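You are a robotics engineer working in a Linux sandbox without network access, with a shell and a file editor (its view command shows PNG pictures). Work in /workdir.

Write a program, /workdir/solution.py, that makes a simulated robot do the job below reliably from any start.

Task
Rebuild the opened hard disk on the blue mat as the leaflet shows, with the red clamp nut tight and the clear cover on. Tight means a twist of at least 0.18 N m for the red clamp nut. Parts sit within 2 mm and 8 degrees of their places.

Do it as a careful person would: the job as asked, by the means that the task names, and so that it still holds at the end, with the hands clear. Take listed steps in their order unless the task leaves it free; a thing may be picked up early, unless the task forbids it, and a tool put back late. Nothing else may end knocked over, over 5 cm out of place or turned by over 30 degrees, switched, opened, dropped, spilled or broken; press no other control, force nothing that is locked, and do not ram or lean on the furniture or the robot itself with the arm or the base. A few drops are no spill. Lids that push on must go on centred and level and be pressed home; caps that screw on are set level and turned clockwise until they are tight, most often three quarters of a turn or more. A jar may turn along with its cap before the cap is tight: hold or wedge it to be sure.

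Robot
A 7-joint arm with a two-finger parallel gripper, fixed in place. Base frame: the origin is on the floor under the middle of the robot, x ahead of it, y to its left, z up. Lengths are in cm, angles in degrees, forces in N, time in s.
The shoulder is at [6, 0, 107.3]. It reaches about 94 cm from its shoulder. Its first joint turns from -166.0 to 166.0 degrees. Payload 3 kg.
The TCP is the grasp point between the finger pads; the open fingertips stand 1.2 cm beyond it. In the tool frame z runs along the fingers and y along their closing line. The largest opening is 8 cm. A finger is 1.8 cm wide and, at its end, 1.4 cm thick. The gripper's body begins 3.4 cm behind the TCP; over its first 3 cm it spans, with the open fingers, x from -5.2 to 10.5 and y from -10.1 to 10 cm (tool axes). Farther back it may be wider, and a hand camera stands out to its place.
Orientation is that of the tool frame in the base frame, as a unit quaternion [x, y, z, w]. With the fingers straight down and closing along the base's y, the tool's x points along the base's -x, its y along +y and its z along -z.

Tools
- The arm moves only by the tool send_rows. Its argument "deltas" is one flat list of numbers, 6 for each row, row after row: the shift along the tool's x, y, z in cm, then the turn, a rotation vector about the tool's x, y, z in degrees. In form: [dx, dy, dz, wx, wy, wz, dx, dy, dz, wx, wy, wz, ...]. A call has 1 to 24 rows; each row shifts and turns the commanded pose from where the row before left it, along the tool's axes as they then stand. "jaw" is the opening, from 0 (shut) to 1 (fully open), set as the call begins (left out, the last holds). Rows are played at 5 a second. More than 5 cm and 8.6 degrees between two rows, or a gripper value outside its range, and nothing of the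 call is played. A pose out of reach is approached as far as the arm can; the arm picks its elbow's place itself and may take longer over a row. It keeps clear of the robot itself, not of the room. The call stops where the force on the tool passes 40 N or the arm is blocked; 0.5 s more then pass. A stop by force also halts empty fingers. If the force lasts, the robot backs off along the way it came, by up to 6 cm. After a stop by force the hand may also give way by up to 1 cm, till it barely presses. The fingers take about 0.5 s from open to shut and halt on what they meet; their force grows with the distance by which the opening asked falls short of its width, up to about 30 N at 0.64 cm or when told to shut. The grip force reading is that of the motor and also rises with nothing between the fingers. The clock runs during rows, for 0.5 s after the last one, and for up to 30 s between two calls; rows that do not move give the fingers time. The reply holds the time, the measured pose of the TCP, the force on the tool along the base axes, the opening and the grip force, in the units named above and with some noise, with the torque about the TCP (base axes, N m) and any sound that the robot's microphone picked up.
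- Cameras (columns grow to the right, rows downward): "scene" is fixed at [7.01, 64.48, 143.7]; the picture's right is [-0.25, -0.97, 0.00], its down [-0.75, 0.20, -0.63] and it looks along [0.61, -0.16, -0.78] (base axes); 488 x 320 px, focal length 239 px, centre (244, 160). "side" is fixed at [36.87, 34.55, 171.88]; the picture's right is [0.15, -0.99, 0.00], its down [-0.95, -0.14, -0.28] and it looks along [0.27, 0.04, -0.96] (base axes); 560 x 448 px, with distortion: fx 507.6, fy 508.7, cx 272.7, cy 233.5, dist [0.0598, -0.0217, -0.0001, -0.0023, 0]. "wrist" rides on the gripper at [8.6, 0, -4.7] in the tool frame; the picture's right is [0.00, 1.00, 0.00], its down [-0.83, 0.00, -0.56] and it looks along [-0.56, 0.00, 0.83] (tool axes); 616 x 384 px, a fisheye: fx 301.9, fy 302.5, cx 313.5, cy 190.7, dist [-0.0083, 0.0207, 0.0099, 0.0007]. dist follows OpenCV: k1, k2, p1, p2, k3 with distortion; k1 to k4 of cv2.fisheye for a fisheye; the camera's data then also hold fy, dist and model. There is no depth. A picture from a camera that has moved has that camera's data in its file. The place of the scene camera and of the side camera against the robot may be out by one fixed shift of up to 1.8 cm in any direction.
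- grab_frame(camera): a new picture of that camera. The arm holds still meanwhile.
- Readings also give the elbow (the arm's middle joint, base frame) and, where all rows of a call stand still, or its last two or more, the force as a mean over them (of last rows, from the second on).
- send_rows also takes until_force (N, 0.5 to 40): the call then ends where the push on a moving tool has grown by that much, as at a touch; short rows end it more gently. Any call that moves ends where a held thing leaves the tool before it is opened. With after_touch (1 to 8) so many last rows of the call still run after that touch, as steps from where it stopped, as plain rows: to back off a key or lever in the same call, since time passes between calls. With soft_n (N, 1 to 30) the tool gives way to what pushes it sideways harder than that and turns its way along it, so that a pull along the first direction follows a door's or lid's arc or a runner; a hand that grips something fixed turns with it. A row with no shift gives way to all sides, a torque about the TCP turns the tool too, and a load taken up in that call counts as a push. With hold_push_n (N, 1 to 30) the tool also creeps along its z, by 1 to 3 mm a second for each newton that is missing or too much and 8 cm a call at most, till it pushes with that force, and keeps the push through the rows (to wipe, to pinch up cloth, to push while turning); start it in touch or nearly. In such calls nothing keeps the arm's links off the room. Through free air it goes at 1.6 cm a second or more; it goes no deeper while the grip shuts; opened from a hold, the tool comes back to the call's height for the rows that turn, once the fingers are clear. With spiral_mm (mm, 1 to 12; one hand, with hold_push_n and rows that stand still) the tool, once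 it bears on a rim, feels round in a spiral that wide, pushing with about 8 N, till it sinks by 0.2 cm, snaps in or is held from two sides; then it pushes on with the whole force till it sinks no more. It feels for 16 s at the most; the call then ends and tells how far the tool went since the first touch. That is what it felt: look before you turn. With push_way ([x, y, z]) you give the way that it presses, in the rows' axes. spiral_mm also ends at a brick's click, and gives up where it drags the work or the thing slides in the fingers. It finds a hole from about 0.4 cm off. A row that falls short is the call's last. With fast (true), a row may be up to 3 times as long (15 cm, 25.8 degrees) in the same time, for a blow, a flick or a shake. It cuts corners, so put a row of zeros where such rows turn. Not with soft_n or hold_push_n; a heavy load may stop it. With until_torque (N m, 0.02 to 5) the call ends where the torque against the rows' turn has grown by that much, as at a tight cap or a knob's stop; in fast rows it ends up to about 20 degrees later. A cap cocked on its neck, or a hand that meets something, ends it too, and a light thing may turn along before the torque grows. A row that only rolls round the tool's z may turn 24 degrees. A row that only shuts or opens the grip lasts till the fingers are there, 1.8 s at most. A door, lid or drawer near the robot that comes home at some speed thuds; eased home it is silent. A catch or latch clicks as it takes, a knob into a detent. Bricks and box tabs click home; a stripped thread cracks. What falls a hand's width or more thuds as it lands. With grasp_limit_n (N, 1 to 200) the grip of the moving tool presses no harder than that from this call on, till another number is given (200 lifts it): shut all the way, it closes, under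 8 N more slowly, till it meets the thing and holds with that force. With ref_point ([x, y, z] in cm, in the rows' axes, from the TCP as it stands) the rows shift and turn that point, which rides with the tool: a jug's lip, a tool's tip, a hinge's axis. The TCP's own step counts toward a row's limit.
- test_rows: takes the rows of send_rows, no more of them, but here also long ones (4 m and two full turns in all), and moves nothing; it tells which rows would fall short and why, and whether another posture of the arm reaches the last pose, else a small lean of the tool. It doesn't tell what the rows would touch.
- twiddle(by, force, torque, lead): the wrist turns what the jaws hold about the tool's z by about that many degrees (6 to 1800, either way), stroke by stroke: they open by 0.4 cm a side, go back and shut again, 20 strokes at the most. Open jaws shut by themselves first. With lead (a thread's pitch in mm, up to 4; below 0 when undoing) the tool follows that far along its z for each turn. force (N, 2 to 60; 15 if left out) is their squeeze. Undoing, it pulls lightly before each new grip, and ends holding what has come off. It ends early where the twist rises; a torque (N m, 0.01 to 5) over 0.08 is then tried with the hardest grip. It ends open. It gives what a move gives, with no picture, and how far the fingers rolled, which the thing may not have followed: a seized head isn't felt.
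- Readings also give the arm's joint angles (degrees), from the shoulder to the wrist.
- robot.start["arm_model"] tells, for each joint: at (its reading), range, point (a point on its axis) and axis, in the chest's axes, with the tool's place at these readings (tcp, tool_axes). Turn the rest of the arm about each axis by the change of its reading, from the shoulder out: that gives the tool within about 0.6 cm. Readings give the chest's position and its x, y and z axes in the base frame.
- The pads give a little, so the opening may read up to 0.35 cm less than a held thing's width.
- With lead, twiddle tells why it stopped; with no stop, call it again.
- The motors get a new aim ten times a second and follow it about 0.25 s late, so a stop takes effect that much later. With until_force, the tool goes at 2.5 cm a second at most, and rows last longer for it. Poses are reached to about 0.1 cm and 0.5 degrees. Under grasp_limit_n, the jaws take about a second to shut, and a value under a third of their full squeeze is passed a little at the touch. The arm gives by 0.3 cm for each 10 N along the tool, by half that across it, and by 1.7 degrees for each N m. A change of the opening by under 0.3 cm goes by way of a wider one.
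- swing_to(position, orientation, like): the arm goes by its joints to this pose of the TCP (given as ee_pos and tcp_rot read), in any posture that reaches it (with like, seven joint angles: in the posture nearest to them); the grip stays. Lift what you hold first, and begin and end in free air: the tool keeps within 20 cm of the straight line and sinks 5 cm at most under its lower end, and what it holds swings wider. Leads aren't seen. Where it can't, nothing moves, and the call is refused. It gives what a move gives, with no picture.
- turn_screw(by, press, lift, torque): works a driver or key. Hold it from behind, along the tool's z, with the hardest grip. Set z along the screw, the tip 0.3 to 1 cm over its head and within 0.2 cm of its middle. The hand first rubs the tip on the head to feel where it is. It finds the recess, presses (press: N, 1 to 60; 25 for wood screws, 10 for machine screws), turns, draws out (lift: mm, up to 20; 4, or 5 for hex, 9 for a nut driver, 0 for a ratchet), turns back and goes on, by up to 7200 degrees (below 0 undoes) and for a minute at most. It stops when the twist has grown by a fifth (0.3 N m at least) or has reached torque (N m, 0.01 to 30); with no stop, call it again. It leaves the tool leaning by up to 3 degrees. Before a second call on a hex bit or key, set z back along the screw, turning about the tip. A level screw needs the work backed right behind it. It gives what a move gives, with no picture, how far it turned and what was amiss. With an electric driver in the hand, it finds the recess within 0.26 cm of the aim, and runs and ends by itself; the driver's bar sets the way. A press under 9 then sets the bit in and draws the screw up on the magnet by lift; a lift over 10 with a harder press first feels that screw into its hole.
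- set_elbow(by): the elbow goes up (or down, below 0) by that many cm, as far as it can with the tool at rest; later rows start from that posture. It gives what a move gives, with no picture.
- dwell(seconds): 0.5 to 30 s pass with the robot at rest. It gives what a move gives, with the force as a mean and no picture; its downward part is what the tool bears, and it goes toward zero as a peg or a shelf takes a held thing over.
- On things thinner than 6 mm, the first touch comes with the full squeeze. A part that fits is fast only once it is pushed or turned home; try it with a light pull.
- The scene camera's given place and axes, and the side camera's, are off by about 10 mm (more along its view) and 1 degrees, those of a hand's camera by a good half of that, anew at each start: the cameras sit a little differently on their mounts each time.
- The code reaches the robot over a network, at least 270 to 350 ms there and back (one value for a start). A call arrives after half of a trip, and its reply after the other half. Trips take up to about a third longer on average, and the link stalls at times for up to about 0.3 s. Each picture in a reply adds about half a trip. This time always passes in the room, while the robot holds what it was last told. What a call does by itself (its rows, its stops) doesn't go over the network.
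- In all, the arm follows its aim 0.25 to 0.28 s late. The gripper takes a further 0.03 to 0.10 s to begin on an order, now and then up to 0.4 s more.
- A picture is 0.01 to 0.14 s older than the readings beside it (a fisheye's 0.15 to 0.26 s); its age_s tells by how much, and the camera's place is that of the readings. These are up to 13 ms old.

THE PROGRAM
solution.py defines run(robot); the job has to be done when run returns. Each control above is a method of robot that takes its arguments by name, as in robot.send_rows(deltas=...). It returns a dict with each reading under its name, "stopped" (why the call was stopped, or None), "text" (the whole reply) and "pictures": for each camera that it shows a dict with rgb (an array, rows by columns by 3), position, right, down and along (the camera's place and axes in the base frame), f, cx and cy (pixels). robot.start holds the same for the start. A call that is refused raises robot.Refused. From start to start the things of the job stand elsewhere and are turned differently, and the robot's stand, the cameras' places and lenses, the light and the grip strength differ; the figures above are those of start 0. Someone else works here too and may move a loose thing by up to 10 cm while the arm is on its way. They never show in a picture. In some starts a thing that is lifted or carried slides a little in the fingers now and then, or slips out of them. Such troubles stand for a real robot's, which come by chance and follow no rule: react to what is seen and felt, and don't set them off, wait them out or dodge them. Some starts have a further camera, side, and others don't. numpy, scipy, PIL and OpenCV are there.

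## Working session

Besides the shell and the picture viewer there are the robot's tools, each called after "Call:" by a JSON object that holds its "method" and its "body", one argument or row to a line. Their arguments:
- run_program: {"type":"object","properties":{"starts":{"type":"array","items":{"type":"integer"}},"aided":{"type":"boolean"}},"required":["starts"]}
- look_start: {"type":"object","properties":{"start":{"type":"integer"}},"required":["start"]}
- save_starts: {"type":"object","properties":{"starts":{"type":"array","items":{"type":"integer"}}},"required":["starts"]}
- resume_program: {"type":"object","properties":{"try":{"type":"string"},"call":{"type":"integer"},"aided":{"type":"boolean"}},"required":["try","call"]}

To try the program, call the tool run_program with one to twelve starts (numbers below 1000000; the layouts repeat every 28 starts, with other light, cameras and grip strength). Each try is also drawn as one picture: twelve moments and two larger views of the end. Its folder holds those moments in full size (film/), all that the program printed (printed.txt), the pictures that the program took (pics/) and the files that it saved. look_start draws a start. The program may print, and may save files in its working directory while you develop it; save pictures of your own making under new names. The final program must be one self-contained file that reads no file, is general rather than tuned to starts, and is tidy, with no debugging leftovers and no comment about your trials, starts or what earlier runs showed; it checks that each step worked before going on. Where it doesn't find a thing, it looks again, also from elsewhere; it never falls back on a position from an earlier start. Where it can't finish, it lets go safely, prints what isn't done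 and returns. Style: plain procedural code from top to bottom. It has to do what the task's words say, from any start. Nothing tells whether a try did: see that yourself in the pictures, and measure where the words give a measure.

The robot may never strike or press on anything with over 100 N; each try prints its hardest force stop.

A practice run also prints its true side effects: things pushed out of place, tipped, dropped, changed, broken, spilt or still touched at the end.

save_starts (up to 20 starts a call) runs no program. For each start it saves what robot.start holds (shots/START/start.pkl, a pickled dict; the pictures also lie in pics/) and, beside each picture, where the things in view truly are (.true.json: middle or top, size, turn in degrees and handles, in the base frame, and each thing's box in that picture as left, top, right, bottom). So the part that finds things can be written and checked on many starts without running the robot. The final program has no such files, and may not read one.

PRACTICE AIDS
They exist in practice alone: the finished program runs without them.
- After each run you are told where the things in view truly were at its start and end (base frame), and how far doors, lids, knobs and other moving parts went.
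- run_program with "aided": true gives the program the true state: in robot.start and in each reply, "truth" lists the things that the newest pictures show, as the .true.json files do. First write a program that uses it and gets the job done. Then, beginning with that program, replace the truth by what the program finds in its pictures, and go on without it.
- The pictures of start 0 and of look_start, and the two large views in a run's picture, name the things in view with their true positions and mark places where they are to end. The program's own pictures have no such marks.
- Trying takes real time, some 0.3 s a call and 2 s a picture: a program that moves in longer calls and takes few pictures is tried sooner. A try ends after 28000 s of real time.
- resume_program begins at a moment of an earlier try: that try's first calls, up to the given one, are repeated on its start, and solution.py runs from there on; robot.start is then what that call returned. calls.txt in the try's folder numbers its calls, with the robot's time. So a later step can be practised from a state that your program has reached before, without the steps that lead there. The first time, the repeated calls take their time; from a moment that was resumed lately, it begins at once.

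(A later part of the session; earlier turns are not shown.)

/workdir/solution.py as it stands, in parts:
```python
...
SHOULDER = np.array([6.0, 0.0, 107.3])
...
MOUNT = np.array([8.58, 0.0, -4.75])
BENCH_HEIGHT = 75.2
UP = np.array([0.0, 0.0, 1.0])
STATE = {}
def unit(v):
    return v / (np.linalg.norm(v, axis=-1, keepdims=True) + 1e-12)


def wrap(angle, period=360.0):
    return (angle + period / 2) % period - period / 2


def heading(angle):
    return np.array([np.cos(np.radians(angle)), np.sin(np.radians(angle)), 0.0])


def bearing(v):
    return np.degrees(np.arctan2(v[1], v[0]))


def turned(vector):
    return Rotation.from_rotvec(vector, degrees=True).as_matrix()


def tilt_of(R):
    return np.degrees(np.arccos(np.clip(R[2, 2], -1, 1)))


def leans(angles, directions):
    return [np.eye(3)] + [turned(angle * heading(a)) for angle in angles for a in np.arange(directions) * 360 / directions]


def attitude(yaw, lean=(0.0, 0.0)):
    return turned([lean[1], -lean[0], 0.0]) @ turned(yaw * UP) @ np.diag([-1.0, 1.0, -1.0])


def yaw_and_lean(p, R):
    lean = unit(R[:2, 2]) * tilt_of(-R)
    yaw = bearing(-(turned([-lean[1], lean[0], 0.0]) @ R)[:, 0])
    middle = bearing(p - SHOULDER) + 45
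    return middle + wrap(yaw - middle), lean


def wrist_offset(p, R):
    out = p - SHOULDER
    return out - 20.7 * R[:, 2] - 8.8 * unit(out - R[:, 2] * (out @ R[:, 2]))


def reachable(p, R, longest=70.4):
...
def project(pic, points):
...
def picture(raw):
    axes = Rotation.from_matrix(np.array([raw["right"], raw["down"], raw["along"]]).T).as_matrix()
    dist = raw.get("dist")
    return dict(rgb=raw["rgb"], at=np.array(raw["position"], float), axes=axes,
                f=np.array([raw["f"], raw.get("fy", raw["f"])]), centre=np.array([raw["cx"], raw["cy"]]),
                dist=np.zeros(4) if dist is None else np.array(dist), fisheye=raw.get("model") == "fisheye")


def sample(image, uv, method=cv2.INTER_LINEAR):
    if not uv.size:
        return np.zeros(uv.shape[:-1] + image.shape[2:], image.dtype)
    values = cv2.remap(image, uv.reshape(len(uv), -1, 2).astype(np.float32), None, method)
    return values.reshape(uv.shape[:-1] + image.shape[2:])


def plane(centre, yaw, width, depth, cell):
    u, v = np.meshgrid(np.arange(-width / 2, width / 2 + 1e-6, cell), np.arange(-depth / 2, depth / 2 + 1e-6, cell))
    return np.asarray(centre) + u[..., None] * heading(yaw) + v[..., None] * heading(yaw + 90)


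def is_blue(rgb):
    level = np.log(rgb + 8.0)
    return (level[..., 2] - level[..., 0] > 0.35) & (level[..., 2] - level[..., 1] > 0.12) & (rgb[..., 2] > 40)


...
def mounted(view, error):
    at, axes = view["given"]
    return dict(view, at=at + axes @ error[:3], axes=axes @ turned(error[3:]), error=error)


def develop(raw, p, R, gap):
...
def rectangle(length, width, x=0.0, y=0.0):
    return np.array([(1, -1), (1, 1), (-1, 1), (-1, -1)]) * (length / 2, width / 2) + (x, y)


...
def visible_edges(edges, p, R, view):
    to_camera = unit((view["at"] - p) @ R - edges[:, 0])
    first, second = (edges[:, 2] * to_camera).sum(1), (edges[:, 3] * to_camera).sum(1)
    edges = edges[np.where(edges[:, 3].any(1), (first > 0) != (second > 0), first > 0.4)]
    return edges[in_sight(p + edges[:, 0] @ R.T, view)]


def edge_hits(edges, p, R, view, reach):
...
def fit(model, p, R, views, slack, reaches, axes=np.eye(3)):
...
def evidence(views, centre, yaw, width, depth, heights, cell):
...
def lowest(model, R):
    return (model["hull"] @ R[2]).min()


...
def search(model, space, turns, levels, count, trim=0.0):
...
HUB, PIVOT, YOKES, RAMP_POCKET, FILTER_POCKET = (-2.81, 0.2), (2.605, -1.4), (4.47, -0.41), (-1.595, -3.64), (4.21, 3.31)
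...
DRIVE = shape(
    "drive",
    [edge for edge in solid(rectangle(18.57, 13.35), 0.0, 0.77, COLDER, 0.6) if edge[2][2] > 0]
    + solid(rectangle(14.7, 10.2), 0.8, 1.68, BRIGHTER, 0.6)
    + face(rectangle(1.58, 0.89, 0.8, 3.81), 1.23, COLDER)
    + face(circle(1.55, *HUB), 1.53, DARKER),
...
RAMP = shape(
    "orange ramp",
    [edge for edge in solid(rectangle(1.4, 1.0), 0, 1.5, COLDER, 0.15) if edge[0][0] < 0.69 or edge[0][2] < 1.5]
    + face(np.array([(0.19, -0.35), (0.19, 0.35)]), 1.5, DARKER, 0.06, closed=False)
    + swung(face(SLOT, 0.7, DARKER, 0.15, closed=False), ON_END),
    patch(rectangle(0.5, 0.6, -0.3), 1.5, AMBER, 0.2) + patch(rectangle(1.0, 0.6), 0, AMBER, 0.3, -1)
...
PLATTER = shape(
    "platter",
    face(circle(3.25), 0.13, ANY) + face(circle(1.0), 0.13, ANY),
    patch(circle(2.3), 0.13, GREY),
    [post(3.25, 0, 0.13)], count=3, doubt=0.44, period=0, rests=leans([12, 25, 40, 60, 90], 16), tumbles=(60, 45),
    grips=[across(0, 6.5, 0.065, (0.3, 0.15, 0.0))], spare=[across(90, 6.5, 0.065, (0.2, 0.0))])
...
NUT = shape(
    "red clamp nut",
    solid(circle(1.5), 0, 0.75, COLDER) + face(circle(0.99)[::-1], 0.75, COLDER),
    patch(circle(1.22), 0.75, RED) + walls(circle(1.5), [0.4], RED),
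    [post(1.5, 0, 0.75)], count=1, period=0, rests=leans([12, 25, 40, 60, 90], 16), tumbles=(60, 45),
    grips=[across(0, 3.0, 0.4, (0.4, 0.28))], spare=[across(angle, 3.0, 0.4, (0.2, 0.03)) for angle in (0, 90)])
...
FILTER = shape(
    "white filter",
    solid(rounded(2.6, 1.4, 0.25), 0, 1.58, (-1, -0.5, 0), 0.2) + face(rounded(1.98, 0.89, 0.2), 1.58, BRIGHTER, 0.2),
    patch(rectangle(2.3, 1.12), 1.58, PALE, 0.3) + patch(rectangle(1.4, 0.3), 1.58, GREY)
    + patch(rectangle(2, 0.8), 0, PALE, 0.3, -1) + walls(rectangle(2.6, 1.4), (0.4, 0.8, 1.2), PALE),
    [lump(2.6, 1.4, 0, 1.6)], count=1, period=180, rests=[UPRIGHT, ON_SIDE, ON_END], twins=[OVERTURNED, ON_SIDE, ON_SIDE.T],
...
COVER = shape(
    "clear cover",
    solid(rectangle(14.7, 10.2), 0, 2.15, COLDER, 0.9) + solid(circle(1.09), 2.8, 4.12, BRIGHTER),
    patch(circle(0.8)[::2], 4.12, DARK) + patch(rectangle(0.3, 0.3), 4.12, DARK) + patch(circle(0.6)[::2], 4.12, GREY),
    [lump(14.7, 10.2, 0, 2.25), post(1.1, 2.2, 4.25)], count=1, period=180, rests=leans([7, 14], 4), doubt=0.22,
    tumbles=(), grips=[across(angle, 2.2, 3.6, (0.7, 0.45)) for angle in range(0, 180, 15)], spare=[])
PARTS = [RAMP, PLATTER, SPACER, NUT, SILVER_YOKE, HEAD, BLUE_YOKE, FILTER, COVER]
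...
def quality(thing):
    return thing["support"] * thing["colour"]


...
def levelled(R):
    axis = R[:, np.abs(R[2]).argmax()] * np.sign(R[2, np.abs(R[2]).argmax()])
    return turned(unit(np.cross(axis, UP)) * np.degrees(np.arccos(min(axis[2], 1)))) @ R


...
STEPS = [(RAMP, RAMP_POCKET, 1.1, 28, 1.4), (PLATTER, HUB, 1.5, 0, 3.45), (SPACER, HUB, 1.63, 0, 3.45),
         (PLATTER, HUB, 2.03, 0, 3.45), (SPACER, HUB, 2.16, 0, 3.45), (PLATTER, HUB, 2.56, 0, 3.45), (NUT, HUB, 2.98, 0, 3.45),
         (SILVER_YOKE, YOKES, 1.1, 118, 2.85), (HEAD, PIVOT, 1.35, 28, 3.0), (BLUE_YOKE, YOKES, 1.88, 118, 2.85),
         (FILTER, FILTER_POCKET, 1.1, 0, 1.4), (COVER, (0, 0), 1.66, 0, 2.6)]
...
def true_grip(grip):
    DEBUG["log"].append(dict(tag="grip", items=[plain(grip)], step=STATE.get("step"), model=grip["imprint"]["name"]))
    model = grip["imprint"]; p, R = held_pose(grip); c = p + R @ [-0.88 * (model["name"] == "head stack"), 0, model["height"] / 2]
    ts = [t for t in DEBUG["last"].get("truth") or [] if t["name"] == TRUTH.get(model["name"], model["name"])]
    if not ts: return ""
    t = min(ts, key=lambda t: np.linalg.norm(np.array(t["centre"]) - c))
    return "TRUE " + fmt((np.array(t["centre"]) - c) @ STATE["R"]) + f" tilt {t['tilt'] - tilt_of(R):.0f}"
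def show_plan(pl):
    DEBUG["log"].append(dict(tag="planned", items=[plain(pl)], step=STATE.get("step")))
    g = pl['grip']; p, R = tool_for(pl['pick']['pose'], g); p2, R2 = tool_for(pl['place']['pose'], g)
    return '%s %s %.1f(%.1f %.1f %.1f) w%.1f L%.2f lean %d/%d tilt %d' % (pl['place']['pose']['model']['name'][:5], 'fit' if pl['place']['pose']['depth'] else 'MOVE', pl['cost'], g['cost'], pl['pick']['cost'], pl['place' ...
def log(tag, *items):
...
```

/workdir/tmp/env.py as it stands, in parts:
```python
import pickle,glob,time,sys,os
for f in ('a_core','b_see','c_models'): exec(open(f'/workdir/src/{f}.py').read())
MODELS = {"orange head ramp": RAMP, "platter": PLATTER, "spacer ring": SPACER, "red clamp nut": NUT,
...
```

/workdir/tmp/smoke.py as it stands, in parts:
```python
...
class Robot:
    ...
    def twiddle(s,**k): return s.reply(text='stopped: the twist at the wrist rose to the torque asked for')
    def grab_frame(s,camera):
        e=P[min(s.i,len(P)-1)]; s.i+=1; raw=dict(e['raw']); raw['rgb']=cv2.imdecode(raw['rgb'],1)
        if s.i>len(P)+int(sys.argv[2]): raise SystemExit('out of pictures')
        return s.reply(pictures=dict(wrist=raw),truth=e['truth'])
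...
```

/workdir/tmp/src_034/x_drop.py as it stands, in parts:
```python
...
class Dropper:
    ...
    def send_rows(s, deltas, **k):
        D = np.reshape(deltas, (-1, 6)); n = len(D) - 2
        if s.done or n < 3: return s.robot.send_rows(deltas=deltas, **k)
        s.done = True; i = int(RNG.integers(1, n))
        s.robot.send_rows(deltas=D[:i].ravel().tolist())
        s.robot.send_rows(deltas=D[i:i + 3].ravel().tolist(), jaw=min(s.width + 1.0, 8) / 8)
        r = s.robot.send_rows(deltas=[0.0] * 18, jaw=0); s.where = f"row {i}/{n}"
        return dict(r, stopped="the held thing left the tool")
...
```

```bash
cd /workdir; cat > src/d_move.py <<'E'


# ---------- Moving the arm ----------

def block(xs, ys, zs):
    return np.stack(np.meshgrid(xs, ys, zs), -1).reshape(-1, 3)


# Points on the gripper's body and its camera, in the tool frame.
BODY = np.vstack([block(np.linspace(-2.2, 2.2, 5), np.linspace(-10.2, 10.2, 21), [-3.4]),
                  block([-3.2, 3.2], [-10.2, 0, 10.2], [-7, -10]),
                  block(np.linspace(7, 10.6, 4), np.linspace(-2, 2, 5), [-3.4]),
                  block([-5.3, -4], np.linspace(-3, 3, 5), [-4.2]),
                  block([-6, 6], [-6, 6], [-14, -24])])
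TRAVEL_HEIGHT = 5.0  # of the hand and its load over the mat, which clears the tallest part


def fingers(narrow, wide):
    """Points in the room that the fingers sweep between two openings."""
    points = [block(np.linspace(-0.9, 0.9, 7), np.linspace(narrow / 2, wide / 2 + thickness, 7), [z])
              for z, thickness in ((1.2, 1.4), (0.4, 1.6), (-0.4, 1.9), (-1.4, 2.2), (-2.4, 2.5))]
    return np.vstack(points + [half * (1, -1, 1) for half in points])


def on_mat(points):
    """Points in the mat's frame: x along its length, y toward the leaflet behind it."""
    return (points - STATE["mat"]["p"]) @ STATE["mat"]["R"]


def leaflet_gap(points):
    """How far the points stay in front of the leaflet."""
    local = on_mat(points)
    return (STATE["mat"]["size"][1] / 2 + 3.0 + 0.25 * local[..., 2] - local[..., 1]).min(-1)


def note(reply):
    STATE["reply"] = reply
    STATE["p"] = np.array(reply["ee_pos"], float) + STATE["bias"]
    STATE["R"] = Rotation.from_quat(reply["tcp_rot"]).as_matrix()
    return reply


def as_numbers(p, R):
    """A waypoint: position, yaw and lean."""
    return np.r_[p, np.hstack(yaw_and_lean(p, R))]


def between(a, b, step):
    count = int(max(np.linalg.norm(b[:3] - a[:3]) / step, np.linalg.norm(b[3:] - a[3:]) / 7.8)) + 1
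    return list(np.linspace(a, b, count + 1)[1:])


def follow(robot, path, step=4.5, still=0, **options):
    """Send the rows for a list of waypoints and tell whether the tool arrived."""
    p, R = STATE["aim"]
    last, rows = as_numbers(p, R), []
    for waypoint in path:
        for q in between(last, waypoint, step):
            R1 = attitude(q[3], q[4:])
            rows.append(np.r_[R.T @ (q[:3] - p), Rotation.from_matrix(R.T @ R1).as_rotvec(degrees=True)])
            p, R = q[:3], R1
        last = waypoint
    rows += [np.zeros(6)] * still
    for i in range(0, len(rows), 24):
        reply = note(robot.send_rows(deltas=np.concatenate(rows[i:i + 24]).tolist(), **options))
        if reply["stopped"]:
            break
    arrived = not reply["stopped"] and np.linalg.norm(STATE["p"] - p) < 0.6 and np.linalg.norm(STATE["R"] - R) < 0.08
    STATE["aim"] = (p, R) if arrived and "soft_n" not in options else (STATE["p"], STATE["R"])
    return arrived


def move(robot, p, R=None, **options):
    return follow(robot, [as_numbers(p, STATE["aim"][1] if R is None else R)], **options)


def rise(robot, height, step=0.5, **options):
    return move(robot, STATE["aim"][0] + height * UP, step=step, **options)


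def settle(robot, p, R, tolerance):
    """Correct the commanded pose until the measured one is the one wanted."""
    for _ in range(4):
        shift, turn = p - STATE["p"], Rotation.from_matrix(R @ STATE["R"].T).as_rotvec(degrees=True)
        if np.linalg.norm(shift * (1, 1, 0.6)) < tolerance and np.linalg.norm(turn) < 0.7:
            break
        if not move(robot, STATE["aim"][0] + shift * (0.5, 0.5, 0.8), turned(0.5 * turn) @ STATE["aim"][1], until_force=8):
            break


def set_jaw(robot, opening):
    note(robot.send_rows(deltas=[0.0] * 6 * 4, jaw=opening / 8))
    if STATE["reply"]["finger_gap"] < opening - 0.15:
        log("slow jaw", opening, STATE["reply"]["finger_gap"])
        note(robot.dwell(seconds=1))


def glide(robot, p, R, load, **options):
    """Go to a pose over the things on the mat, in front of the leaflet and within reach."""
    body = np.vstack([BODY, fingers(0, 8), load])
    start, goal = as_numbers(*STATE["aim"]), as_numbers(p, R)
    path = []
    for q in [start] + between(start, goal, 2.5 if len(load) else 3.5):
        q, R1 = q.copy(), attitude(q[3], q[4:])
        q[2] = max(q[2], STATE["mat"]["p"][2] + TRAVEL_HEIGHT - (body @ R1[2]).min())
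        if path:
            q[:3] += min(leaflet_gap(q[:3] + body @ R1.T) - 0.3, 0) * STATE["mat"]["R"][:, 1]
            while np.linalg.norm(q[:2]) > 60 and np.linalg.norm(wrist_offset(q[:3], R1)) > 71:
                q[:2] -= 0.3 * unit(q[:2] - SHOULDER[:2])
        path.append(q)
    path = [q for q in path + [goal] if np.abs(q - start).max() > 1e-3]
    path = [q for q, before in zip(path, [start] + path) if np.abs(q - before).max() > 1e-3]
    return follow(robot, path, still=2, **options)


def change_posture(robot, yaw, load):
    """Bring the arm back to its elbow-up posture, in free air over the mat's front."""
    mat = STATE["mat"]
    spot = mat["p"] + mat["R"] @ (0, 4 - mat["size"][1] / 2, 24)
    if not move(robot, np.r_[STATE["p"][:2], max(STATE["p"][2], spot[2] - 8)]) and STATE["reply"]["stopped"]:
        return
    glide(robot, spot, attitude(as_numbers(*STATE["aim"])[3]), load)
    turn = bearing(spot - SHOULDER)
    roll = np.clip(turn - yaw, -180, 90)
    orientation = Rotation.from_matrix(attitude(turn - roll)).as_quat().tolist()
    try:
        note(robot.swing_to(position=spot.tolist(), orientation=orientation, like=[turn, 15, 0, 115, 0, 50, roll]))
    except robot.Refused:
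        note(robot.dwell(seconds=0.5))
    STATE["aim"] = STATE["p"], STATE["R"]
    log("swung", STATE["reply"]["joint angles"])


def travel(robot, p, R, load=np.zeros((0, 3)), **options):
    """Glide to a pose, with a change of posture if the forearm is twisted or the arm keeps falling short."""
    for attempt in range(3):
        if attempt == 2 or (attempt == 0 and abs(STATE["reply"]["joint angles"][4]) > 110 and tilt_of(-R) < 45):
            change_posture(robot, as_numbers(p, R)[3], load)
        if glide(robot, p, R, load, **options):
            return True
        log("short", STATE["p"] - p, STATE["reply"]["joint angles"])
        if STATE["reply"]["stopped"]:
            break
    return False


# ---------- Looking ----------

def snap(robot):
    raw = robot.grab_frame(camera="wrist")["pictures"]["wrist"]
    return develop(raw, STATE["p"], STATE["R"], STATE["reply"]["finger_gap"])


def snap_hand(robot):
    """Take a picture and read the tool's pose, more finely than the readings give it, from the camera's place."""
    view = snap(robot)
    (at, axes), (offset, turn) = view["given"], STATE["mount"]
    STATE["R"] = axes @ turn.T
    STATE["p"] = at - STATE["R"] @ offset
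    return view


def look(robot, target, count, distance=13.5, pitch=0.0, earlier=(), apart=32):
    """Take some views of a point, from directions well apart from each other and from the earlier views."""
    local = MOUNT + distance * np.array([-0.438, 0, 0.899])
    outward = unit((target - SHOULDER)[:2])
    body = np.vstack([BODY, fingers(8, 8)])
    options = []
    for yaw in range(0, 360, 15):
        for lean in range(0, 41, 5):
            R = attitude(yaw, lean * outward + pitch * heading(yaw)[:2])
            p = target - R @ local
            p[2] = max(p[2], STATE["mat"]["p"][2] + TRAVEL_HEIGHT - (body @ R[2]).min())
            if reachable(p, R) and leaflet_gap(p + body @ R.T) > 0.5:
                options.append((p, R, unit(p + R @ MOUNT - target), lean))
                break
    views = []
    while options and len(views) < count:
        rays = [unit(view["at"] - target) for view in views + list(earlier)]
        yaw = as_numbers(*STATE["aim"])[3]
        costs = [lean / 3 + abs(np.degrees(np.arccos(ray[2])) - 2.3 * max(pitch, 0)) / 3 + abs(as_numbers(p, R)[3] - yaw) / 12
                 - min([apart] + [np.degrees(np.linalg.norm(ray - other)) for other in rays]) for p, R, ray, lean in options]
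        p, R, _, _ = options.pop(int(np.argmin(costs)))
        travel(robot, p, R, jaw=1)
        views.append(snap(robot))
    return views


def survey(robot, shift=0.0):
    """Take six views that cover the mat and its margins."""
    mat, views = STATE["mat"], []
    for u, v in ((-21, -17), (-21, 1), (0, 1), (21, 1), (21, -17), (0, -17)):
        camera = mat["p"] + mat["R"] @ (u + shift, v + shift, 24)
        outward = unit((camera - SHOULDER)[:2])
        attitudes = [attitude(mat["yaw"] + 90, lean * outward - 12 * heading(mat["yaw"] + 90)[:2]) for lean in (0, 7, 14)]
        poses = [(camera - back * np.r_[outward, 0.3] - R @ MOUNT, R) for back in range(0, 30, 2) for R in attitudes]
        travel(robot, *next((pose for pose in poses if reachable(*pose)), poses[-1]), jaw=1)
        views.append(snap(robot))
    return views


# ---------- Finding the mat and the drive ----------

def find_mat(views, z):
    """The largest blue rectangle on the bench, or None."""
    grid = plane([45, 10, z], 0, 170, 210, 0.5)
    votes = np.any([is_blue(sample(view["rgb"], project(view, grid))) for view in views], 0).astype(np.uint8)
    votes = binary_fill_holes(cv2.morphologyEx(votes, cv2.MORPH_CLOSE, np.ones((5, 5))))
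    votes = cv2.morphologyEx(votes.astype(np.uint8), cv2.MORPH_OPEN, np.ones((9, 9)))
    count, labels, stats, _ = cv2.connectedComponentsWithStats(votes)
    if count < 2 or stats[1:, 4].max() < 1500:
        return None
    (x, y), size, yaw = cv2.minAreaRect(grid[labels == 1 + stats[1:, 4].argmax()][:, :2].astype(np.float32))
    centre = np.array([x, y, z])
    yaw += 90 * (size[0] < size[1])
    yaw += 180 * (heading(yaw + 90) @ (centre - SHOULDER) < 0)
    return dict(p=centre, R=turned(yaw * UP), yaw=yaw, size=(max(size), min(size)))


def find_boards(views):
    """A map of the mat with the distance to the nearest large thing that covers it."""
    mat = STATE["mat"]
    grid = plane(mat["p"] + 0.3 * UP, mat["yaw"], 80, 56, 0.2)
    covered = ~np.any([is_blue(sample(view["rgb"], project(view, grid))) for view in views], 0)
    covered &= (np.abs(on_mat(grid)[..., :2]) < np.array(mat["size"]) / 2 + 1).all(-1)
    boards = covered.astype(np.uint8)
    for operation, size in ((cv2.MORPH_OPEN, 5), (cv2.MORPH_CLOSE, 13), (cv2.MORPH_OPEN, 19)):
        boards = cv2.morphologyEx(boards, operation, cv2.getStructuringElement(cv2.MORPH_ELLIPSE, (size, size)))
    return 0.2 * cv2.distanceTransform(1 - cv2.dilate(boards, np.ones((3, 3))), cv2.DIST_L2, 5)


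def find_drive(views):
    mat = STATE["mat"]
    space = evidence(views, mat["p"], mat["yaw"], 56, 40, mat["p"][2] + np.arange(-3, 6.1, 0.6), 0.3)
    return search(DRIVE, space, [turned(a * UP) for a in range(0, 360, 3)], mat["p"][2] + np.array([-3.1, 3.1]), 1)[0]


def solve_camera(drive, views, distant):
    """Fit the drive's pose and the error of the camera's mount together; None if the pictures do not bear it out."""
    corners = np.c_[rectangle(12, 8), np.ones(4)]
    yaw, pairs = bearing(drive["R"][:, 0]), []
    for view in views:
        space = evidence([view], drive["p"], yaw, 25, 20, drive["p"][2] + np.arange(-2.8, 6.1, 0.35), 0.16)
        seen = search(DRIVE, space, [drive["R"]], drive["p"][2] + np.array([-2.9, 2.9]), 1)[0]
        seen = fit(DRIVE, seen["p"], seen["R"], [view], [1, 1, 1, 1, 1, 2], (9, 6, 4, 2.5, 1.5))
        if seen["support"] > 0.4:
            pairs.append((view, project(view, seen["p"] + corners @ seen["R"].T)))
    if len(pairs) < 5:
        return None

    def misfit(x):
        points = x[:3] + corners @ turned(x[3] * UP).T
        return np.concatenate([(project(mounted(view, x[4:]), points) - uv).ravel() for view, uv in pairs] + [x[4:]])

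    x = least_squares(misfit, np.r_[drive["p"], yaw, np.zeros(6)], loss="soft_l1").x
    drive = fit(DRIVE, x[:3], turned(x[3] * UP), [mounted(view, x[4:]) for view in views + distant],
                [1, 1, 1, 0.001, 0.001, 2, 1, 1, 1, 1, 1, 1], (6, 4, 2.5, 1.5, 1.5))
    return dict(drive, error=x[4:] + drive["change"][6:]) if drive["support"] > 0.55 else None


def calibrate(robot, views):
    """Look at the drive from all round, calibrate the camera and the readings on it; return it and the views."""
    drive = find_drive(views)
    close = look(robot, drive["p"] + UP, 4, 13)
    close += look(robot, drive["p"] + UP, 4, 17, -20, close)
    drive = solve_camera(drive, close, views)
    if drive is None:
        return None, views
    views = views + close
    rows = np.vstack([np.c_[np.eye(3), view["tool"][1]] for view in views])
    errors = np.concatenate([view["given"][0] - view["tool"][0] - view["tool"][1] @ MOUNT for view in views])
    STATE["bias"], offset = np.split(np.linalg.lstsq(rows, errors, rcond=None)[0], 2)
    turn = Rotation.from_matrix([view["tool"][1].T @ view["given"][1] for view in close]).mean().as_matrix()
    STATE["mount"] = MOUNT + offset, turn
    STATE["camera error"] = drive["error"]
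    STATE["aim"] = STATE["aim"][0] + STATE["bias"], STATE["aim"][1]
    note(STATE["reply"])
    return drive, [mounted(view, drive["error"]) for view in views]
E
cat > src/e_find.py <<'E'


# ---------- The room that things take ----------

def middle_of(thing):
    return thing["p"] + thing["R"][:, 2] * thing["model"]["height"] / 2


def outline_of(thing):
    return thing["p"] + thing["model"]["hull"] @ thing["R"].T


def over_drive(points, extent):
    return (np.abs((points - STATE["drive"]["p"]) @ STATE["drive"]["R"][:, :2]) < extent).all(1)


def is_in_drive(thing):
    return over_drive(outline_of(thing), (7.5, 5.3)).any()


def surroundings(thing):
    return [STATE["drive"]] + STATE["fitted"] + [other for other in STATE["loose"] if other is not thing]


def board_distance(points):
    cells = np.clip(np.round((on_mat(points)[:, :2] + (40, 28)) / 0.2).astype(int), 0, (400, 280))
    return STATE["boards"][cells[:, 1], cells[:, 0]]


def clearance(beside, over):
    """One measure for the room beside and over a lump; room over it counts for more."""
    outside = np.hypot(np.maximum(beside, 0), 2.5 * np.maximum(over, 0))
    return np.where(outside > 0, outside, np.maximum(beside, 2.5 * over))


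def gaps(points, things):
    """The clearance of each point from the mat, the boards and these things; below 0 inside them."""
    height = points[:, 2] - STATE["mat"]["p"][2]
    gap = np.minimum(2.5 * height, clearance(board_distance(points), height - 0.6))
    for thing in things:
        model, local = thing["model"], (points - thing["p"]) @ thing["R"]
        near = (np.linalg.norm(local[:, :2], axis=1) < model["radius"] + 0.5) & (local[:, 2] < model["height"] + 0.5)
        if near.any():
            x, y, z = np.moveaxis(local[near, None] - model["lumps"][:, :3], -1, 0)
            length, width, half_height, radius, yaw = model["lumps"][:, 3:].T
            cos, sin = np.cos(np.radians(yaw)), np.sin(np.radians(yaw))
            u, v = np.abs(x * cos + y * sin) - length + radius, np.abs(y * cos - x * sin) - width + radius
            beside = np.hypot(np.maximum(u, 0), np.maximum(v, 0)) + np.minimum(np.maximum(u, v), 0) - radius
            over = (z if thing["R"][2, 2] > 0.7 else np.abs(z)) - half_height
            gap[near] = np.minimum(gap[near], clearance(beside, over).min(1))
    return gap


# ---------- Finding the parts ----------

def posed(thing, R):
    """The thing turned about its middle."""
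    return dict(thing, p=middle_of(thing) - R[:, 2] * thing["model"]["height"] / 2, R=R)


def refine(guess, views):
    """Fit a part near its guessed pose; it is taken to lie level unless the pictures show it leaning."""
    model = guess["model"]
    spin = 4 if model["period"] else 0.001
    free = fit(model, guess["p"], guess["R"], views, [0.3, 0.3, 0.3, 6, 6, spin], (6, 4, 2.5, 1.5, 1.5))
    flat = posed(free, levelled(free["R"]))
    flat = fit(model, flat["p"], flat["R"], views, [0.3, 0.3, 0.3, 0.001, 0.001, spin], (4, 2.5, 1.5))
    slight = tilt_of(flat["R"] @ free["R"].T) < min(4, 10 / model["radius"])
    if not slight and flat["support"] < free["support"] - 0.06:
        return free
    return dict(flat, p=flat["p"] + np.clip(-on_mat(outline_of(flat))[:, 2].min(), 0, 0.2) * UP)


def measure(guess, views, thorough=False, span=1.2):
    """The best fit within span of a guess, among the poses near it and their look-alikes."""
    model, ground = guess["model"], STATE["mat"]["p"][2]
    foot = max(guess["p"][2] + lowest(model, guess["R"]) - ground, 0)
    size = 2 * (np.hypot(model["radius"], model["height"]) + span)
    top = foot + 1.2 + np.ptp(model["hull"] @ guess["R"][2]) + min(model["radius"] / 2, 1.6)
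    space = evidence(views, middle_of(guess), 0, size, size, ground + np.arange(-0.4, top, 0.2), 0.12)
    levels = ground + np.array([max(foot - 1, -0.3), foot + 1])

    def best_of(turns):
        return refine(search(model, space, turns, levels, 1, size / 2 - span)[0], views)

    spins = np.arange(-3, 4) * min(6, 18 / model["radius"]) if model["period"] else [0]
    slopes = leans(np.array([10, 20]) * min(1, 3.5 / model["radius"]), 8)
    turns = [slope @ turned(a * UP) @ guess["R"] for a in spins for slope in slopes]
    things = [best_of(turns)] + [best_of([R @ twin for R in turns]) for twin in model["twins"]]
    if thorough and max(map(quality, things)) < 0.6:
        things.append(best_of([turned(a * UP) @ levelled(guess["R"]) for a in spins]))
        best = max(things, key=merit)
        things += [refine(posed(dict(best, p=best["p"] + lift * UP), slope @ levelled(best["R"])), views)
                   for slope in leans([13 * min(1, 3.5 / model["radius"])], 6) for lift in (0, 0.5, -0.5)]
    return max(things, key=merit)


def is_sure(thing, margin=1.0):
    """Whether a fit is good, and neither hangs in the air beside the mat nor is sunk in the drive."""
    middle, foot = middle_of(thing), on_mat(outline_of(thing))[:, 2].min()
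    afloat = foot > 0.4 and (np.abs(on_mat(middle)[:2]) > np.array(STATE["mat"]["size"]) / 2).any()
    sunken = gaps(outline_of(thing) + 0.15 * UP, [STATE["drive"]]).min() < -0.4
    return quality(thing) > margin * thing["model"]["doubt"] and not afloat and not sunken


def is_new(thing, known):
    """Whether a thing lies beside or over every known one of its kind."""
    return all(np.linalg.norm((middle_of(thing) - middle_of(other))[:2]) > 0.5 * thing["model"]["radius"]
               or middle_of(thing)[2] - middle_of(other)[2] > 0.3 for other in known if other["model"] is thing["model"])


def admit(model, things, known, margin):
    """Add the best sure things to the known ones and tell whether all of this kind are known now."""
    for thing in sorted(things, key=merit, reverse=True):
        if sum(other["model"] is model for other in known) < model["count"] and is_sure(thing, margin) and is_new(thing, known):
            known.append(thing)
    return sum(other["model"] is model for other in known) >= model["count"]


def orientations(model):
    """The turns to search in, the likeliest first: upright, then leaning or upside down, then on a side."""
    yaws = [turned(yaw * UP) for yaw in np.arange(0, model["period"] or 1, min(12, 35 / model["radius"]))]
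    fallen = [yaw @ rest for yaw in yaws for rest in model["rests"]]
    return filter(None, [yaws, [R for R in fallen if abs(R[2, 2]) > 0.6], [R for R in fallen if abs(R[2, 2]) <= 0.6]])


def spot_parts(views, near=None):
    """Renew the list of loose parts: confirm the known ones and search the mat, and round near, for the others."""
    mat = STATE["mat"]
    regions = [(mat["p"], mat["yaw"], 72, 46)] + [(near, mat["yaw"], 26, 26)] * (near is not None)
    spaces = [evidence(views, *region, mat["p"][2] + np.arange(-0.3, 4.7, 0.3), 0.2) for region in regions]
    known = STATE["fitted"] + [thing for thing in (refine(old, views) for old in STATE["loose"]) if is_sure(thing)]
    for model in PARTS:
        things = []
        for turns in orientations(model):
            if admit(model, things, known, 1.4):
                break
            for space in spaces:
                guesses = search(model, space, turns, mat["p"][2] + np.array([-0.1, 3.7]), model["count"] + 4)
                least = max(0.1, 0.6 * guesses[model["count"] - 1]["score"])
                things += [measure(guess, views) for guess in guesses if guess["score"] > least]
        admit(model, things, known, 1.0)
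    STATE["loose"] = known[len(STATE["fitted"]):]
E
cat > src/f_plan.py <<'E'


# ---------- Planning grips ----------

PITCHES = (0, 5, -5, 10, -10, 15, -15, 20, -20, 25, -25, 32, 38, 44)  # of the tool about its closing line
GAPS_LEFT = (0.0, 0.15, 0.3, 0.45)  # how far over its place a part may be let go where the fingers have no room
GRAZE = 100  # the cost of a pose in which the fingers may brush something


def strain(p, R, finger_points, things):
    """The cost of a tool pose: infinite if it is out of reach or the hand has no room, else how awkward it is."""
    if not reachable(p, R, 71.4):
        return np.inf
    body = p + BODY @ R.T - 0.3 * UP
    local = on_mat(body)
    among_pegs = (local[:, 2] < 2.4) & (board_distance(body) < 1) & ~over_drive(body, (10.5, 8))
    if leaflet_gap(body) < 0 or among_pegs.any():
        return np.inf
    room = gaps(np.vstack([body, p + finger_points @ R.T]), things)
    if room[:len(body)].min() < 0.04 or room.min() < -0.4:
        return np.inf
    overhang = np.abs(local[local[:, 2] < 8, 0]).max(initial=0) - STATE["mat"]["size"][0] / 2 - 3
    stretch = np.linalg.norm(wrist_offset(p, R)) - 70.3
    yaw, lean = yaw_and_lean(p, R)
    roll, twist = abs(yaw - bearing(p - SHOULDER) - 45), np.linalg.norm(lean) - lean @ unit((p - SHOULDER)[:2])
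    repeats = sum(np.exp(-np.linalg.norm(p - p1) / 2 - (1 - abs(R[:, 1] @ R1[:, 1])) * 12) for p1, R1 in STATE["failed"])
    comfort = max(overhang, 0) / 2 + 8 * max(stretch, 0) + roll / 300 + max(roll - 135, 0) / 15 + twist / 40 + 3 * repeats
    return comfort + 3 * max(1 - room.min() / 0.3, 0) + GRAZE * (room.min() < 0.04)


def alike(thing):
    """The poses that the part's symmetry makes the same as this one."""
    return [dict(thing, R=thing["R"] @ turned(a * UP)) for a in np.arange(0, 360, thing["model"]["period"] or 3.75)]


def tool_for(thing, grip):
    return thing["p"] + thing["R"] @ grip["p"], thing["R"] @ grip["R"]


def best_way(poses, grip, things, gaps_left=(0.0,)):
    """The cheapest way to hold a part with this grip at one of these poses."""
    best = dict(cost=np.inf)
    for play in (0.9, 0.55):
        opening = min(grip["width"] + play, 8)
        finger_points = fingers(grip["width"], opening)
        for left in gaps_left:
            least = 6 * left + 10 * max(left - 0.45, 0) + (0.9 - play) / 2
            for pose in poses if least + 0.3 < best["cost"] else []:
                p, R = tool_for(pose, grip)
                cost = least + strain(p + left * UP, R, finger_points, things)
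                if cost < best["cost"]:
                    best = dict(cost=cost, pose=pose, left=left, opening=opening)
    return best


def grips(thing, kinds, shifts=(0.0,)):
    """The grips of these kinds whose closing line is level as the thing lies, the cheapest first."""
    down, options = -levelled(thing["R"])[2], []
    for rank, (point, axis, width, depths) in enumerate(kinds):
        if abs(axis @ down) < 0.1:
            sides = (1, -1) if thing["model"]["period"] == 360 else (1,)
            for side, pitch, shift, (choice, depth) in product(sides, PITCHES, shifts, enumerate(depths)):
                R = np.c_[np.cross(side * axis, down), side * axis, down] @ turned([0, pitch, 0])
                cost = abs(pitch) / 6 + choice + rank / 20 + 4 * abs(shift)
                options.append(dict(cost=cost, p=point + R @ (shift, 0, depth - 1.2), R=R, width=width, shallow=depth < 0.08))
    return sorted(options, key=lambda grip: grip["cost"])


def plan_fitting(thing, seat):
    """The cheapest plan that takes a part straight to its seat, or None."""
    things, best = surroundings(thing), dict(cost=GRAZE)
    for grip in grips(thing, thing["model"]["grips"]) if tilt_of(thing["R"]) < 45 else []:
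        if grip["cost"] < best["cost"]:
            pick = best_way(alike(thing), grip, things)
            if grip["cost"] + pick["cost"] < best["cost"]:
                place = best_way(alike(seat), grip, things, GAPS_LEFT + (0.6, 0.75) * (seat["depth"] > 1.5))
                cost = grip["cost"] + pick["cost"] + place["cost"]
                if cost < best["cost"]:
                    best = dict(cost=cost, grip=grip, pick=pick, place=place)
    return best if "grip" in best else None


def free_spots(thing, count):
    """Some spots on the bare mat, with room round them and in easy reach."""
    mat = STATE["mat"]
    spots = plane(mat["p"], mat["yaw"], *mat["size"], 1.0).reshape(-1, 3)
    room = np.minimum(board_distance(spots), (np.array(mat["size"]) / 2 - np.abs(on_mat(spots)[:, :2])).min(1))
    for other in surroundings(thing)[1:]:
        room = np.minimum(room, np.linalg.norm((spots - other["p"])[:, :2], axis=1) - other["model"]["radius"])
    reach = np.linalg.norm((spots - SHOULDER)[:, :2], axis=1)
    appeal = np.minimum(room, 9) - np.maximum(np.abs(reach - 58) - 10, 0) / 2 - np.maximum(on_mat(spots)[:, 1] - 4, 0) / 2
    appeal -= np.linalg.norm(spots - STATE["drive"]["p"], axis=1) / 30
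    appeal[room < min(thing["model"]["radius"] + 0.5, 6)] = -np.inf
    chosen = []
    while len(chosen) < count and appeal.max() > -np.inf:
        chosen.append(spots[appeal.argmax()])
        appeal[np.linalg.norm(spots - chosen[-1], axis=1) < 5] = -np.inf
    return chosen


def resting_poses(model, R, spots):
    """The poses, at every yaw, from which a part held in this orientation comes to rest on one of the spots."""
    landing = model["hull"].mean(0) - 0.8 * model["radius"] * UP * (tilt_of(R @ levelled(R).T) > 5)
    return [dict(model=model, p=spot - np.r_[(R1 @ landing)[:2], lowest(model, R1)], R=R1, depth=0.0)
            for spot in spots for R1 in (turned(a * UP) @ R for a in range(0, 360, 15))]


def handlings(thing, tumble):
    """Each cost, grip and orientation for setting a part down; to tumble is to tip it toward upright on the way."""
    model, rest, options = thing["model"], levelled(thing["R"]), []
    angles = np.outer((1, -1), model["tumbles"] if rest[2, 2] < -0.5 else (70, 64)).ravel() if tumble else [0]
    for grip in grips(thing, model["grips"] + model["spare"], (0, 0.5, -0.5)):
        for angle in angles:
            R = turned(angle * rest @ grip["R"][:, 1]) @ rest
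            drop = lowest(model, R) + 0.4 - ((grip["p"] + BODY @ grip["R"].T) @ R[2]).min()
            if drop < 1 and R[2, 2] > rest[2, 2] + 0.3 * tumble - 0.01:
                options.append((grip["cost"] / (1 + 2 * tumble) + 6 * max(drop, 0) - abs(angle) / 4, grip, R))
    return sorted(options, key=lambda option: option[0])


def plan_moving(thing, tumble):
    """The cheapest plan that takes a part to a free spot on the mat, or None."""
    model, things, best = thing["model"], surroundings(thing), dict(cost=GRAZE / 2 if tumble else np.inf)
    spots = free_spots(thing, 12 if tumble else 3)
    poses = resting_poses(model, levelled(thing["R"]), spots)
    poses = [pose for pose in poses
             if gaps(pose["p"] + model["edges"][:, 0] @ pose["R"].T + 0.3 * UP, things).min() > 0.3] or poses
    if not tumble and tilt_of(thing["R"]) > 45:
        later = [grip for _, grip, _ in handlings(thing, True)[:40]]
        poses = [pose for pose in poses if any(best_way(alike(pose), grip, things)["cost"] < 1.5 for grip in later)] or poses
    for cost, grip, R in handlings(thing, tumble):
        pick = best_way(alike(thing), grip, things) if cost + 1 < best["cost"] else None
        if pick and cost + pick["cost"] + 1 < best["cost"]:
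            place = best_way(resting_poses(model, R, spots) if tumble else poses, grip, things, GAPS_LEFT + (0.7, 1.0))
            cost += pick["cost"] + place["cost"] - 6 * place.get("left", 0) * tumble
            if tumble:
                place["opening"] = min(grip["width"] + 2.5, 8)
            if cost < best["cost"]:
                best = dict(cost=cost, grip=grip, pick=pick, place=place)
    return best if "grip" in best else None


def find_obstacle(thing):
    """A loose neighbour without which the part could be picked up, or None."""
    loose = STATE["loose"]
    for other in sorted(loose, key=lambda other: np.linalg.norm(other["p"] - thing["p"]))[1:4]:
        STATE["loose"] = [kept for kept in loose if kept is not other]
        freed = plan_moving(thing, False)
        STATE["loose"] = loose
        if freed:
            return other
    return None
E
cat > src/g_do.py <<'E'


# ---------- Carrying a part ----------

def forget(thing):
    STATE["loose"] = [other for other in STATE["loose"] if other is not thing]


def expect(old, new):
    """Note where a part that was handled should be now, until it is looked at."""
    forget(old)
    STATE["loose"].append(dict(new, handled=True))


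def is_holding(grip):
    return -0.5 < STATE["reply"]["finger_gap"] - grip["width"] < 0.25


def held_pose(grip):
    R = STATE["R"] @ grip["R"].T
    return STATE["p"] - R @ grip["p"], R


def imprint(model, p, R, view):
    """A model of a part's edges just as they show in the fingers, to compare with after it has been carried."""
    seen = fit(model, p, R, [view], [0.08, 0.05, 0.08, 0.5, 1.5, 0.5], (6, 3), STATE["R"])
    edges = visible_edges(model["edges"], seen["p"], seen["R"], view)
    uv, normal, weight, offset = edge_hits(edges, seen["p"], seen["R"], view, 2.5)
    points = p + edges[:, 0] @ R.T
    side = unit(np.cross(edges[:, 1], (view["at"] - points) @ R))
    rate = ((project(view, points + 0.01 * side @ R.T) - project(view, points)) * normal).sum(1) / 0.01
    edges[:, 0] += side * (((uv - project(view, points)) * normal).sum(1) / rate)[:, None]
    return dict(model, edges=edges[(weight > 0.4) & (offset < 2)])


def slid_grip(grip, view):
    """The grip as it is now, if the picture shows that the part has slid down in the fingers."""
    p, R = held_pose(grip)
    still = fit(grip["imprint"], p, R, [view], [0.02, 0.02, 0.03, 0.3, 0.3, 0.3], (2.5, 1.5))
    slid = max((fit(grip["imprint"], p - sag * UP, R, [view], [0.02, 0.02, 0.2, 0.3, 0.3, 0.3], (5, 3, 2, 1.5))
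                for sag in (0.15, 0.35, 0.55, 0.75)), key=lambda seen: seen["support"])
    log("carried", f"still {still['support']:.2f} slid {slid['support']:.2f} n {len(grip['imprint']['edges'])}", slid["p"] - p, true_grip(grip))
    if slid["support"] < still["support"] + 0.12:
        return grip
    return dict(grip, p=grip["p"] + R[2] * (p - slid["p"])[2])


def take(robot, thing, plan):
    """Check from just over a part that it is still there, grip it and lift it; return the true grip, or None."""
    model, grip, way = thing["model"], plan["grip"], plan["pick"]
    pose = way["pose"]
    p, R = tool_for(pose, grip)
    if not travel(robot, np.r_[p[:2], max(outline_of(thing)[:, 2].max() + 2.4, p[2] + 1.5)], R, jaw=way["opening"] / 8):
        STATE["failed"].append((p, R))
        return None
    seen = fit(model, pose["p"], pose["R"], [snap(robot)], [0.1, 0.1, 0.001, 0.001, 0.001, 1], (2.5, 1.5))
    log("hover", seen, pose)
    if quality(seen) < 0.3 * quality(thing):
        STATE["failed"].append((p, R))
        return None
    if move(robot, p + 0.25 * UP, R, step=0.5, until_force=6):
        settle(robot, p, R, 0.08)
        if grip["shallow"]:
            rise(robot, -0.25, 0.05, until_force=3)
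    if np.linalg.norm(STATE["p"] - p) < 0.5:
        set_jaw(robot, 0)
        if is_holding(grip):
            view = snap_hand(robot)
            grip = dict(grip, p=grip["p"] + grip["R"] @ ((STATE["p"] - p) @ R * (1, 0, 1)))
            grip["imprint"] = imprint(model, *held_pose(grip), view)
            log("gripped", true_grip(grip))
            if rise(robot, 1.2, 0.3, until_force=12, soft_n=2) and is_holding(grip):
                return grip
        log("missed")
        set_jaw(robot, way["opening"])
    STATE["failed"].append((p, R))
    rise(robot, 2)
    return None


def bring(robot, way, grip):
    """Carry the held part to just over its place and tell whether the tool got there."""
    p, R = tool_for(way["pose"], grip)
    load = (way["pose"]["model"]["hull"] - grip["p"]) @ grip["R"]
    if travel(robot, p + (max(way["pose"]["depth"], way["left"]) + 1.3) * UP, R, load):
        return True
    if is_holding(grip):
        STATE["failed"].append((p, R))
        rise(robot, 2)
    return False


def slide_down(robot, height):
    """Go down gently, giving way sideways, until the tool is at this height or held up; return what is left."""
    for _ in range(5):
        before = STATE["p"]
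        rise(robot, height - before[2], 0.1, until_force=6, soft_n=1)
        log("lowered", STATE["p"] - before, "%.2f" % (STATE["p"][2] - height))
        touched = "force" in (STATE["reply"]["stopped"] or "")
        if not touched or STATE["p"][2] < height + 0.2 or np.linalg.norm(STATE["p"] - before) < 0.03:
            break
    return STATE["p"][2] - height


def lower(robot, p, R, grip, depth):
    """Lower the held part onto its pin or into its pocket, trying a little to each side if it stands on the rim."""
    if move(robot, p + (depth + 0.3) * UP, R, step=0.3, until_force=8):
        settle(robot, p + (depth + 0.3) * UP, R, 0.05)
    for x, y in ((0.15, 0), (-0.15, 0), (0, 0.15), (0, -0.15), (0.3, 0), (-0.3, 0), (0, 0)):
        if not is_holding(grip) or slide_down(robot, p[2]) < max(depth - 0.7, 0.2) or not depth:
            return True
        rise(robot, 0.25)
        settle(robot, np.r_[(p + R @ (x, y, 0))[:2], STATE["p"][2]], R, 0.04)
    slide_down(robot, p[2])
    return False


def put(robot, way, grip):
    """Set the held part down, press the cover home, let go and draw the hand back."""
    pose = way["pose"]
    depth = max(pose["depth"] - way["left"], 0)
    grip = slid_grip(grip, snap_hand(robot))
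    p, R = tool_for(pose, grip)
    if lower(robot, p + way["left"] * UP, R, grip, depth) and pose["model"] is COVER and depth:
        rise(robot, -0.8, 0.1, until_force=11)
    set_jaw(robot, way["opening"])
    if pose["model"] is PLATTER:
        rise(robot, 0.6, 0.2, soft_n=1)
        set_jaw(robot, 8)
    away = (depth + 1.5) * UP if tilt_of(-R) < 45 else 6 * unit(0.3 * UP - R[:, 2])
    move(robot, STATE["aim"][0] + away, step=0.5, soft_n=2)


def carry(robot, thing, plan):
    """Carry out a plan. The part goes back if its place is out of reach; if it falls, it is expected under the way."""
    log("plan", show_plan(plan))
    grip = take(robot, thing, plan)
    if grip is None:
        return
    way = plan["place"]
    if not bring(robot, way, grip) and is_holding(grip):
        way = dict(plan["pick"], pose=dict(plan["pick"]["pose"], depth=1.0))
        bring(robot, way, grip)
    if is_holding(grip):
        put(robot, way, grip)
        expect(thing, way["pose"])
    else:
        log("lost")
        back = (thing["p"] - STATE["p"])[:2]
        spot = STATE["p"][:2] + unit(back) * min(np.linalg.norm(back), 6)
        expect(thing, dict(thing, p=np.r_[spot, STATE["mat"]["p"][2] + 0.5 - lowest(thing["model"], thing["R"])]))


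# ---------- One step of the leaflet ----------

def in_drive(spot, height):
    return STATE["drive"]["p"] + STATE["drive"]["R"] @ np.r_[spot, height]


def seat_for(model, spot, foot, yaw, entry):
    return dict(model=model, p=in_drive(spot, foot), R=STATE["drive"]["R"] @ turned(yaw * UP), depth=entry - foot)


def sits_at(thing, seat):
    """Whether a part is seen on its seat; the nut may be anywhere along its thread."""
    model, shift = seat["model"], thing["p"] - seat["p"]
    turn = seat["R"].T @ thing["R"]
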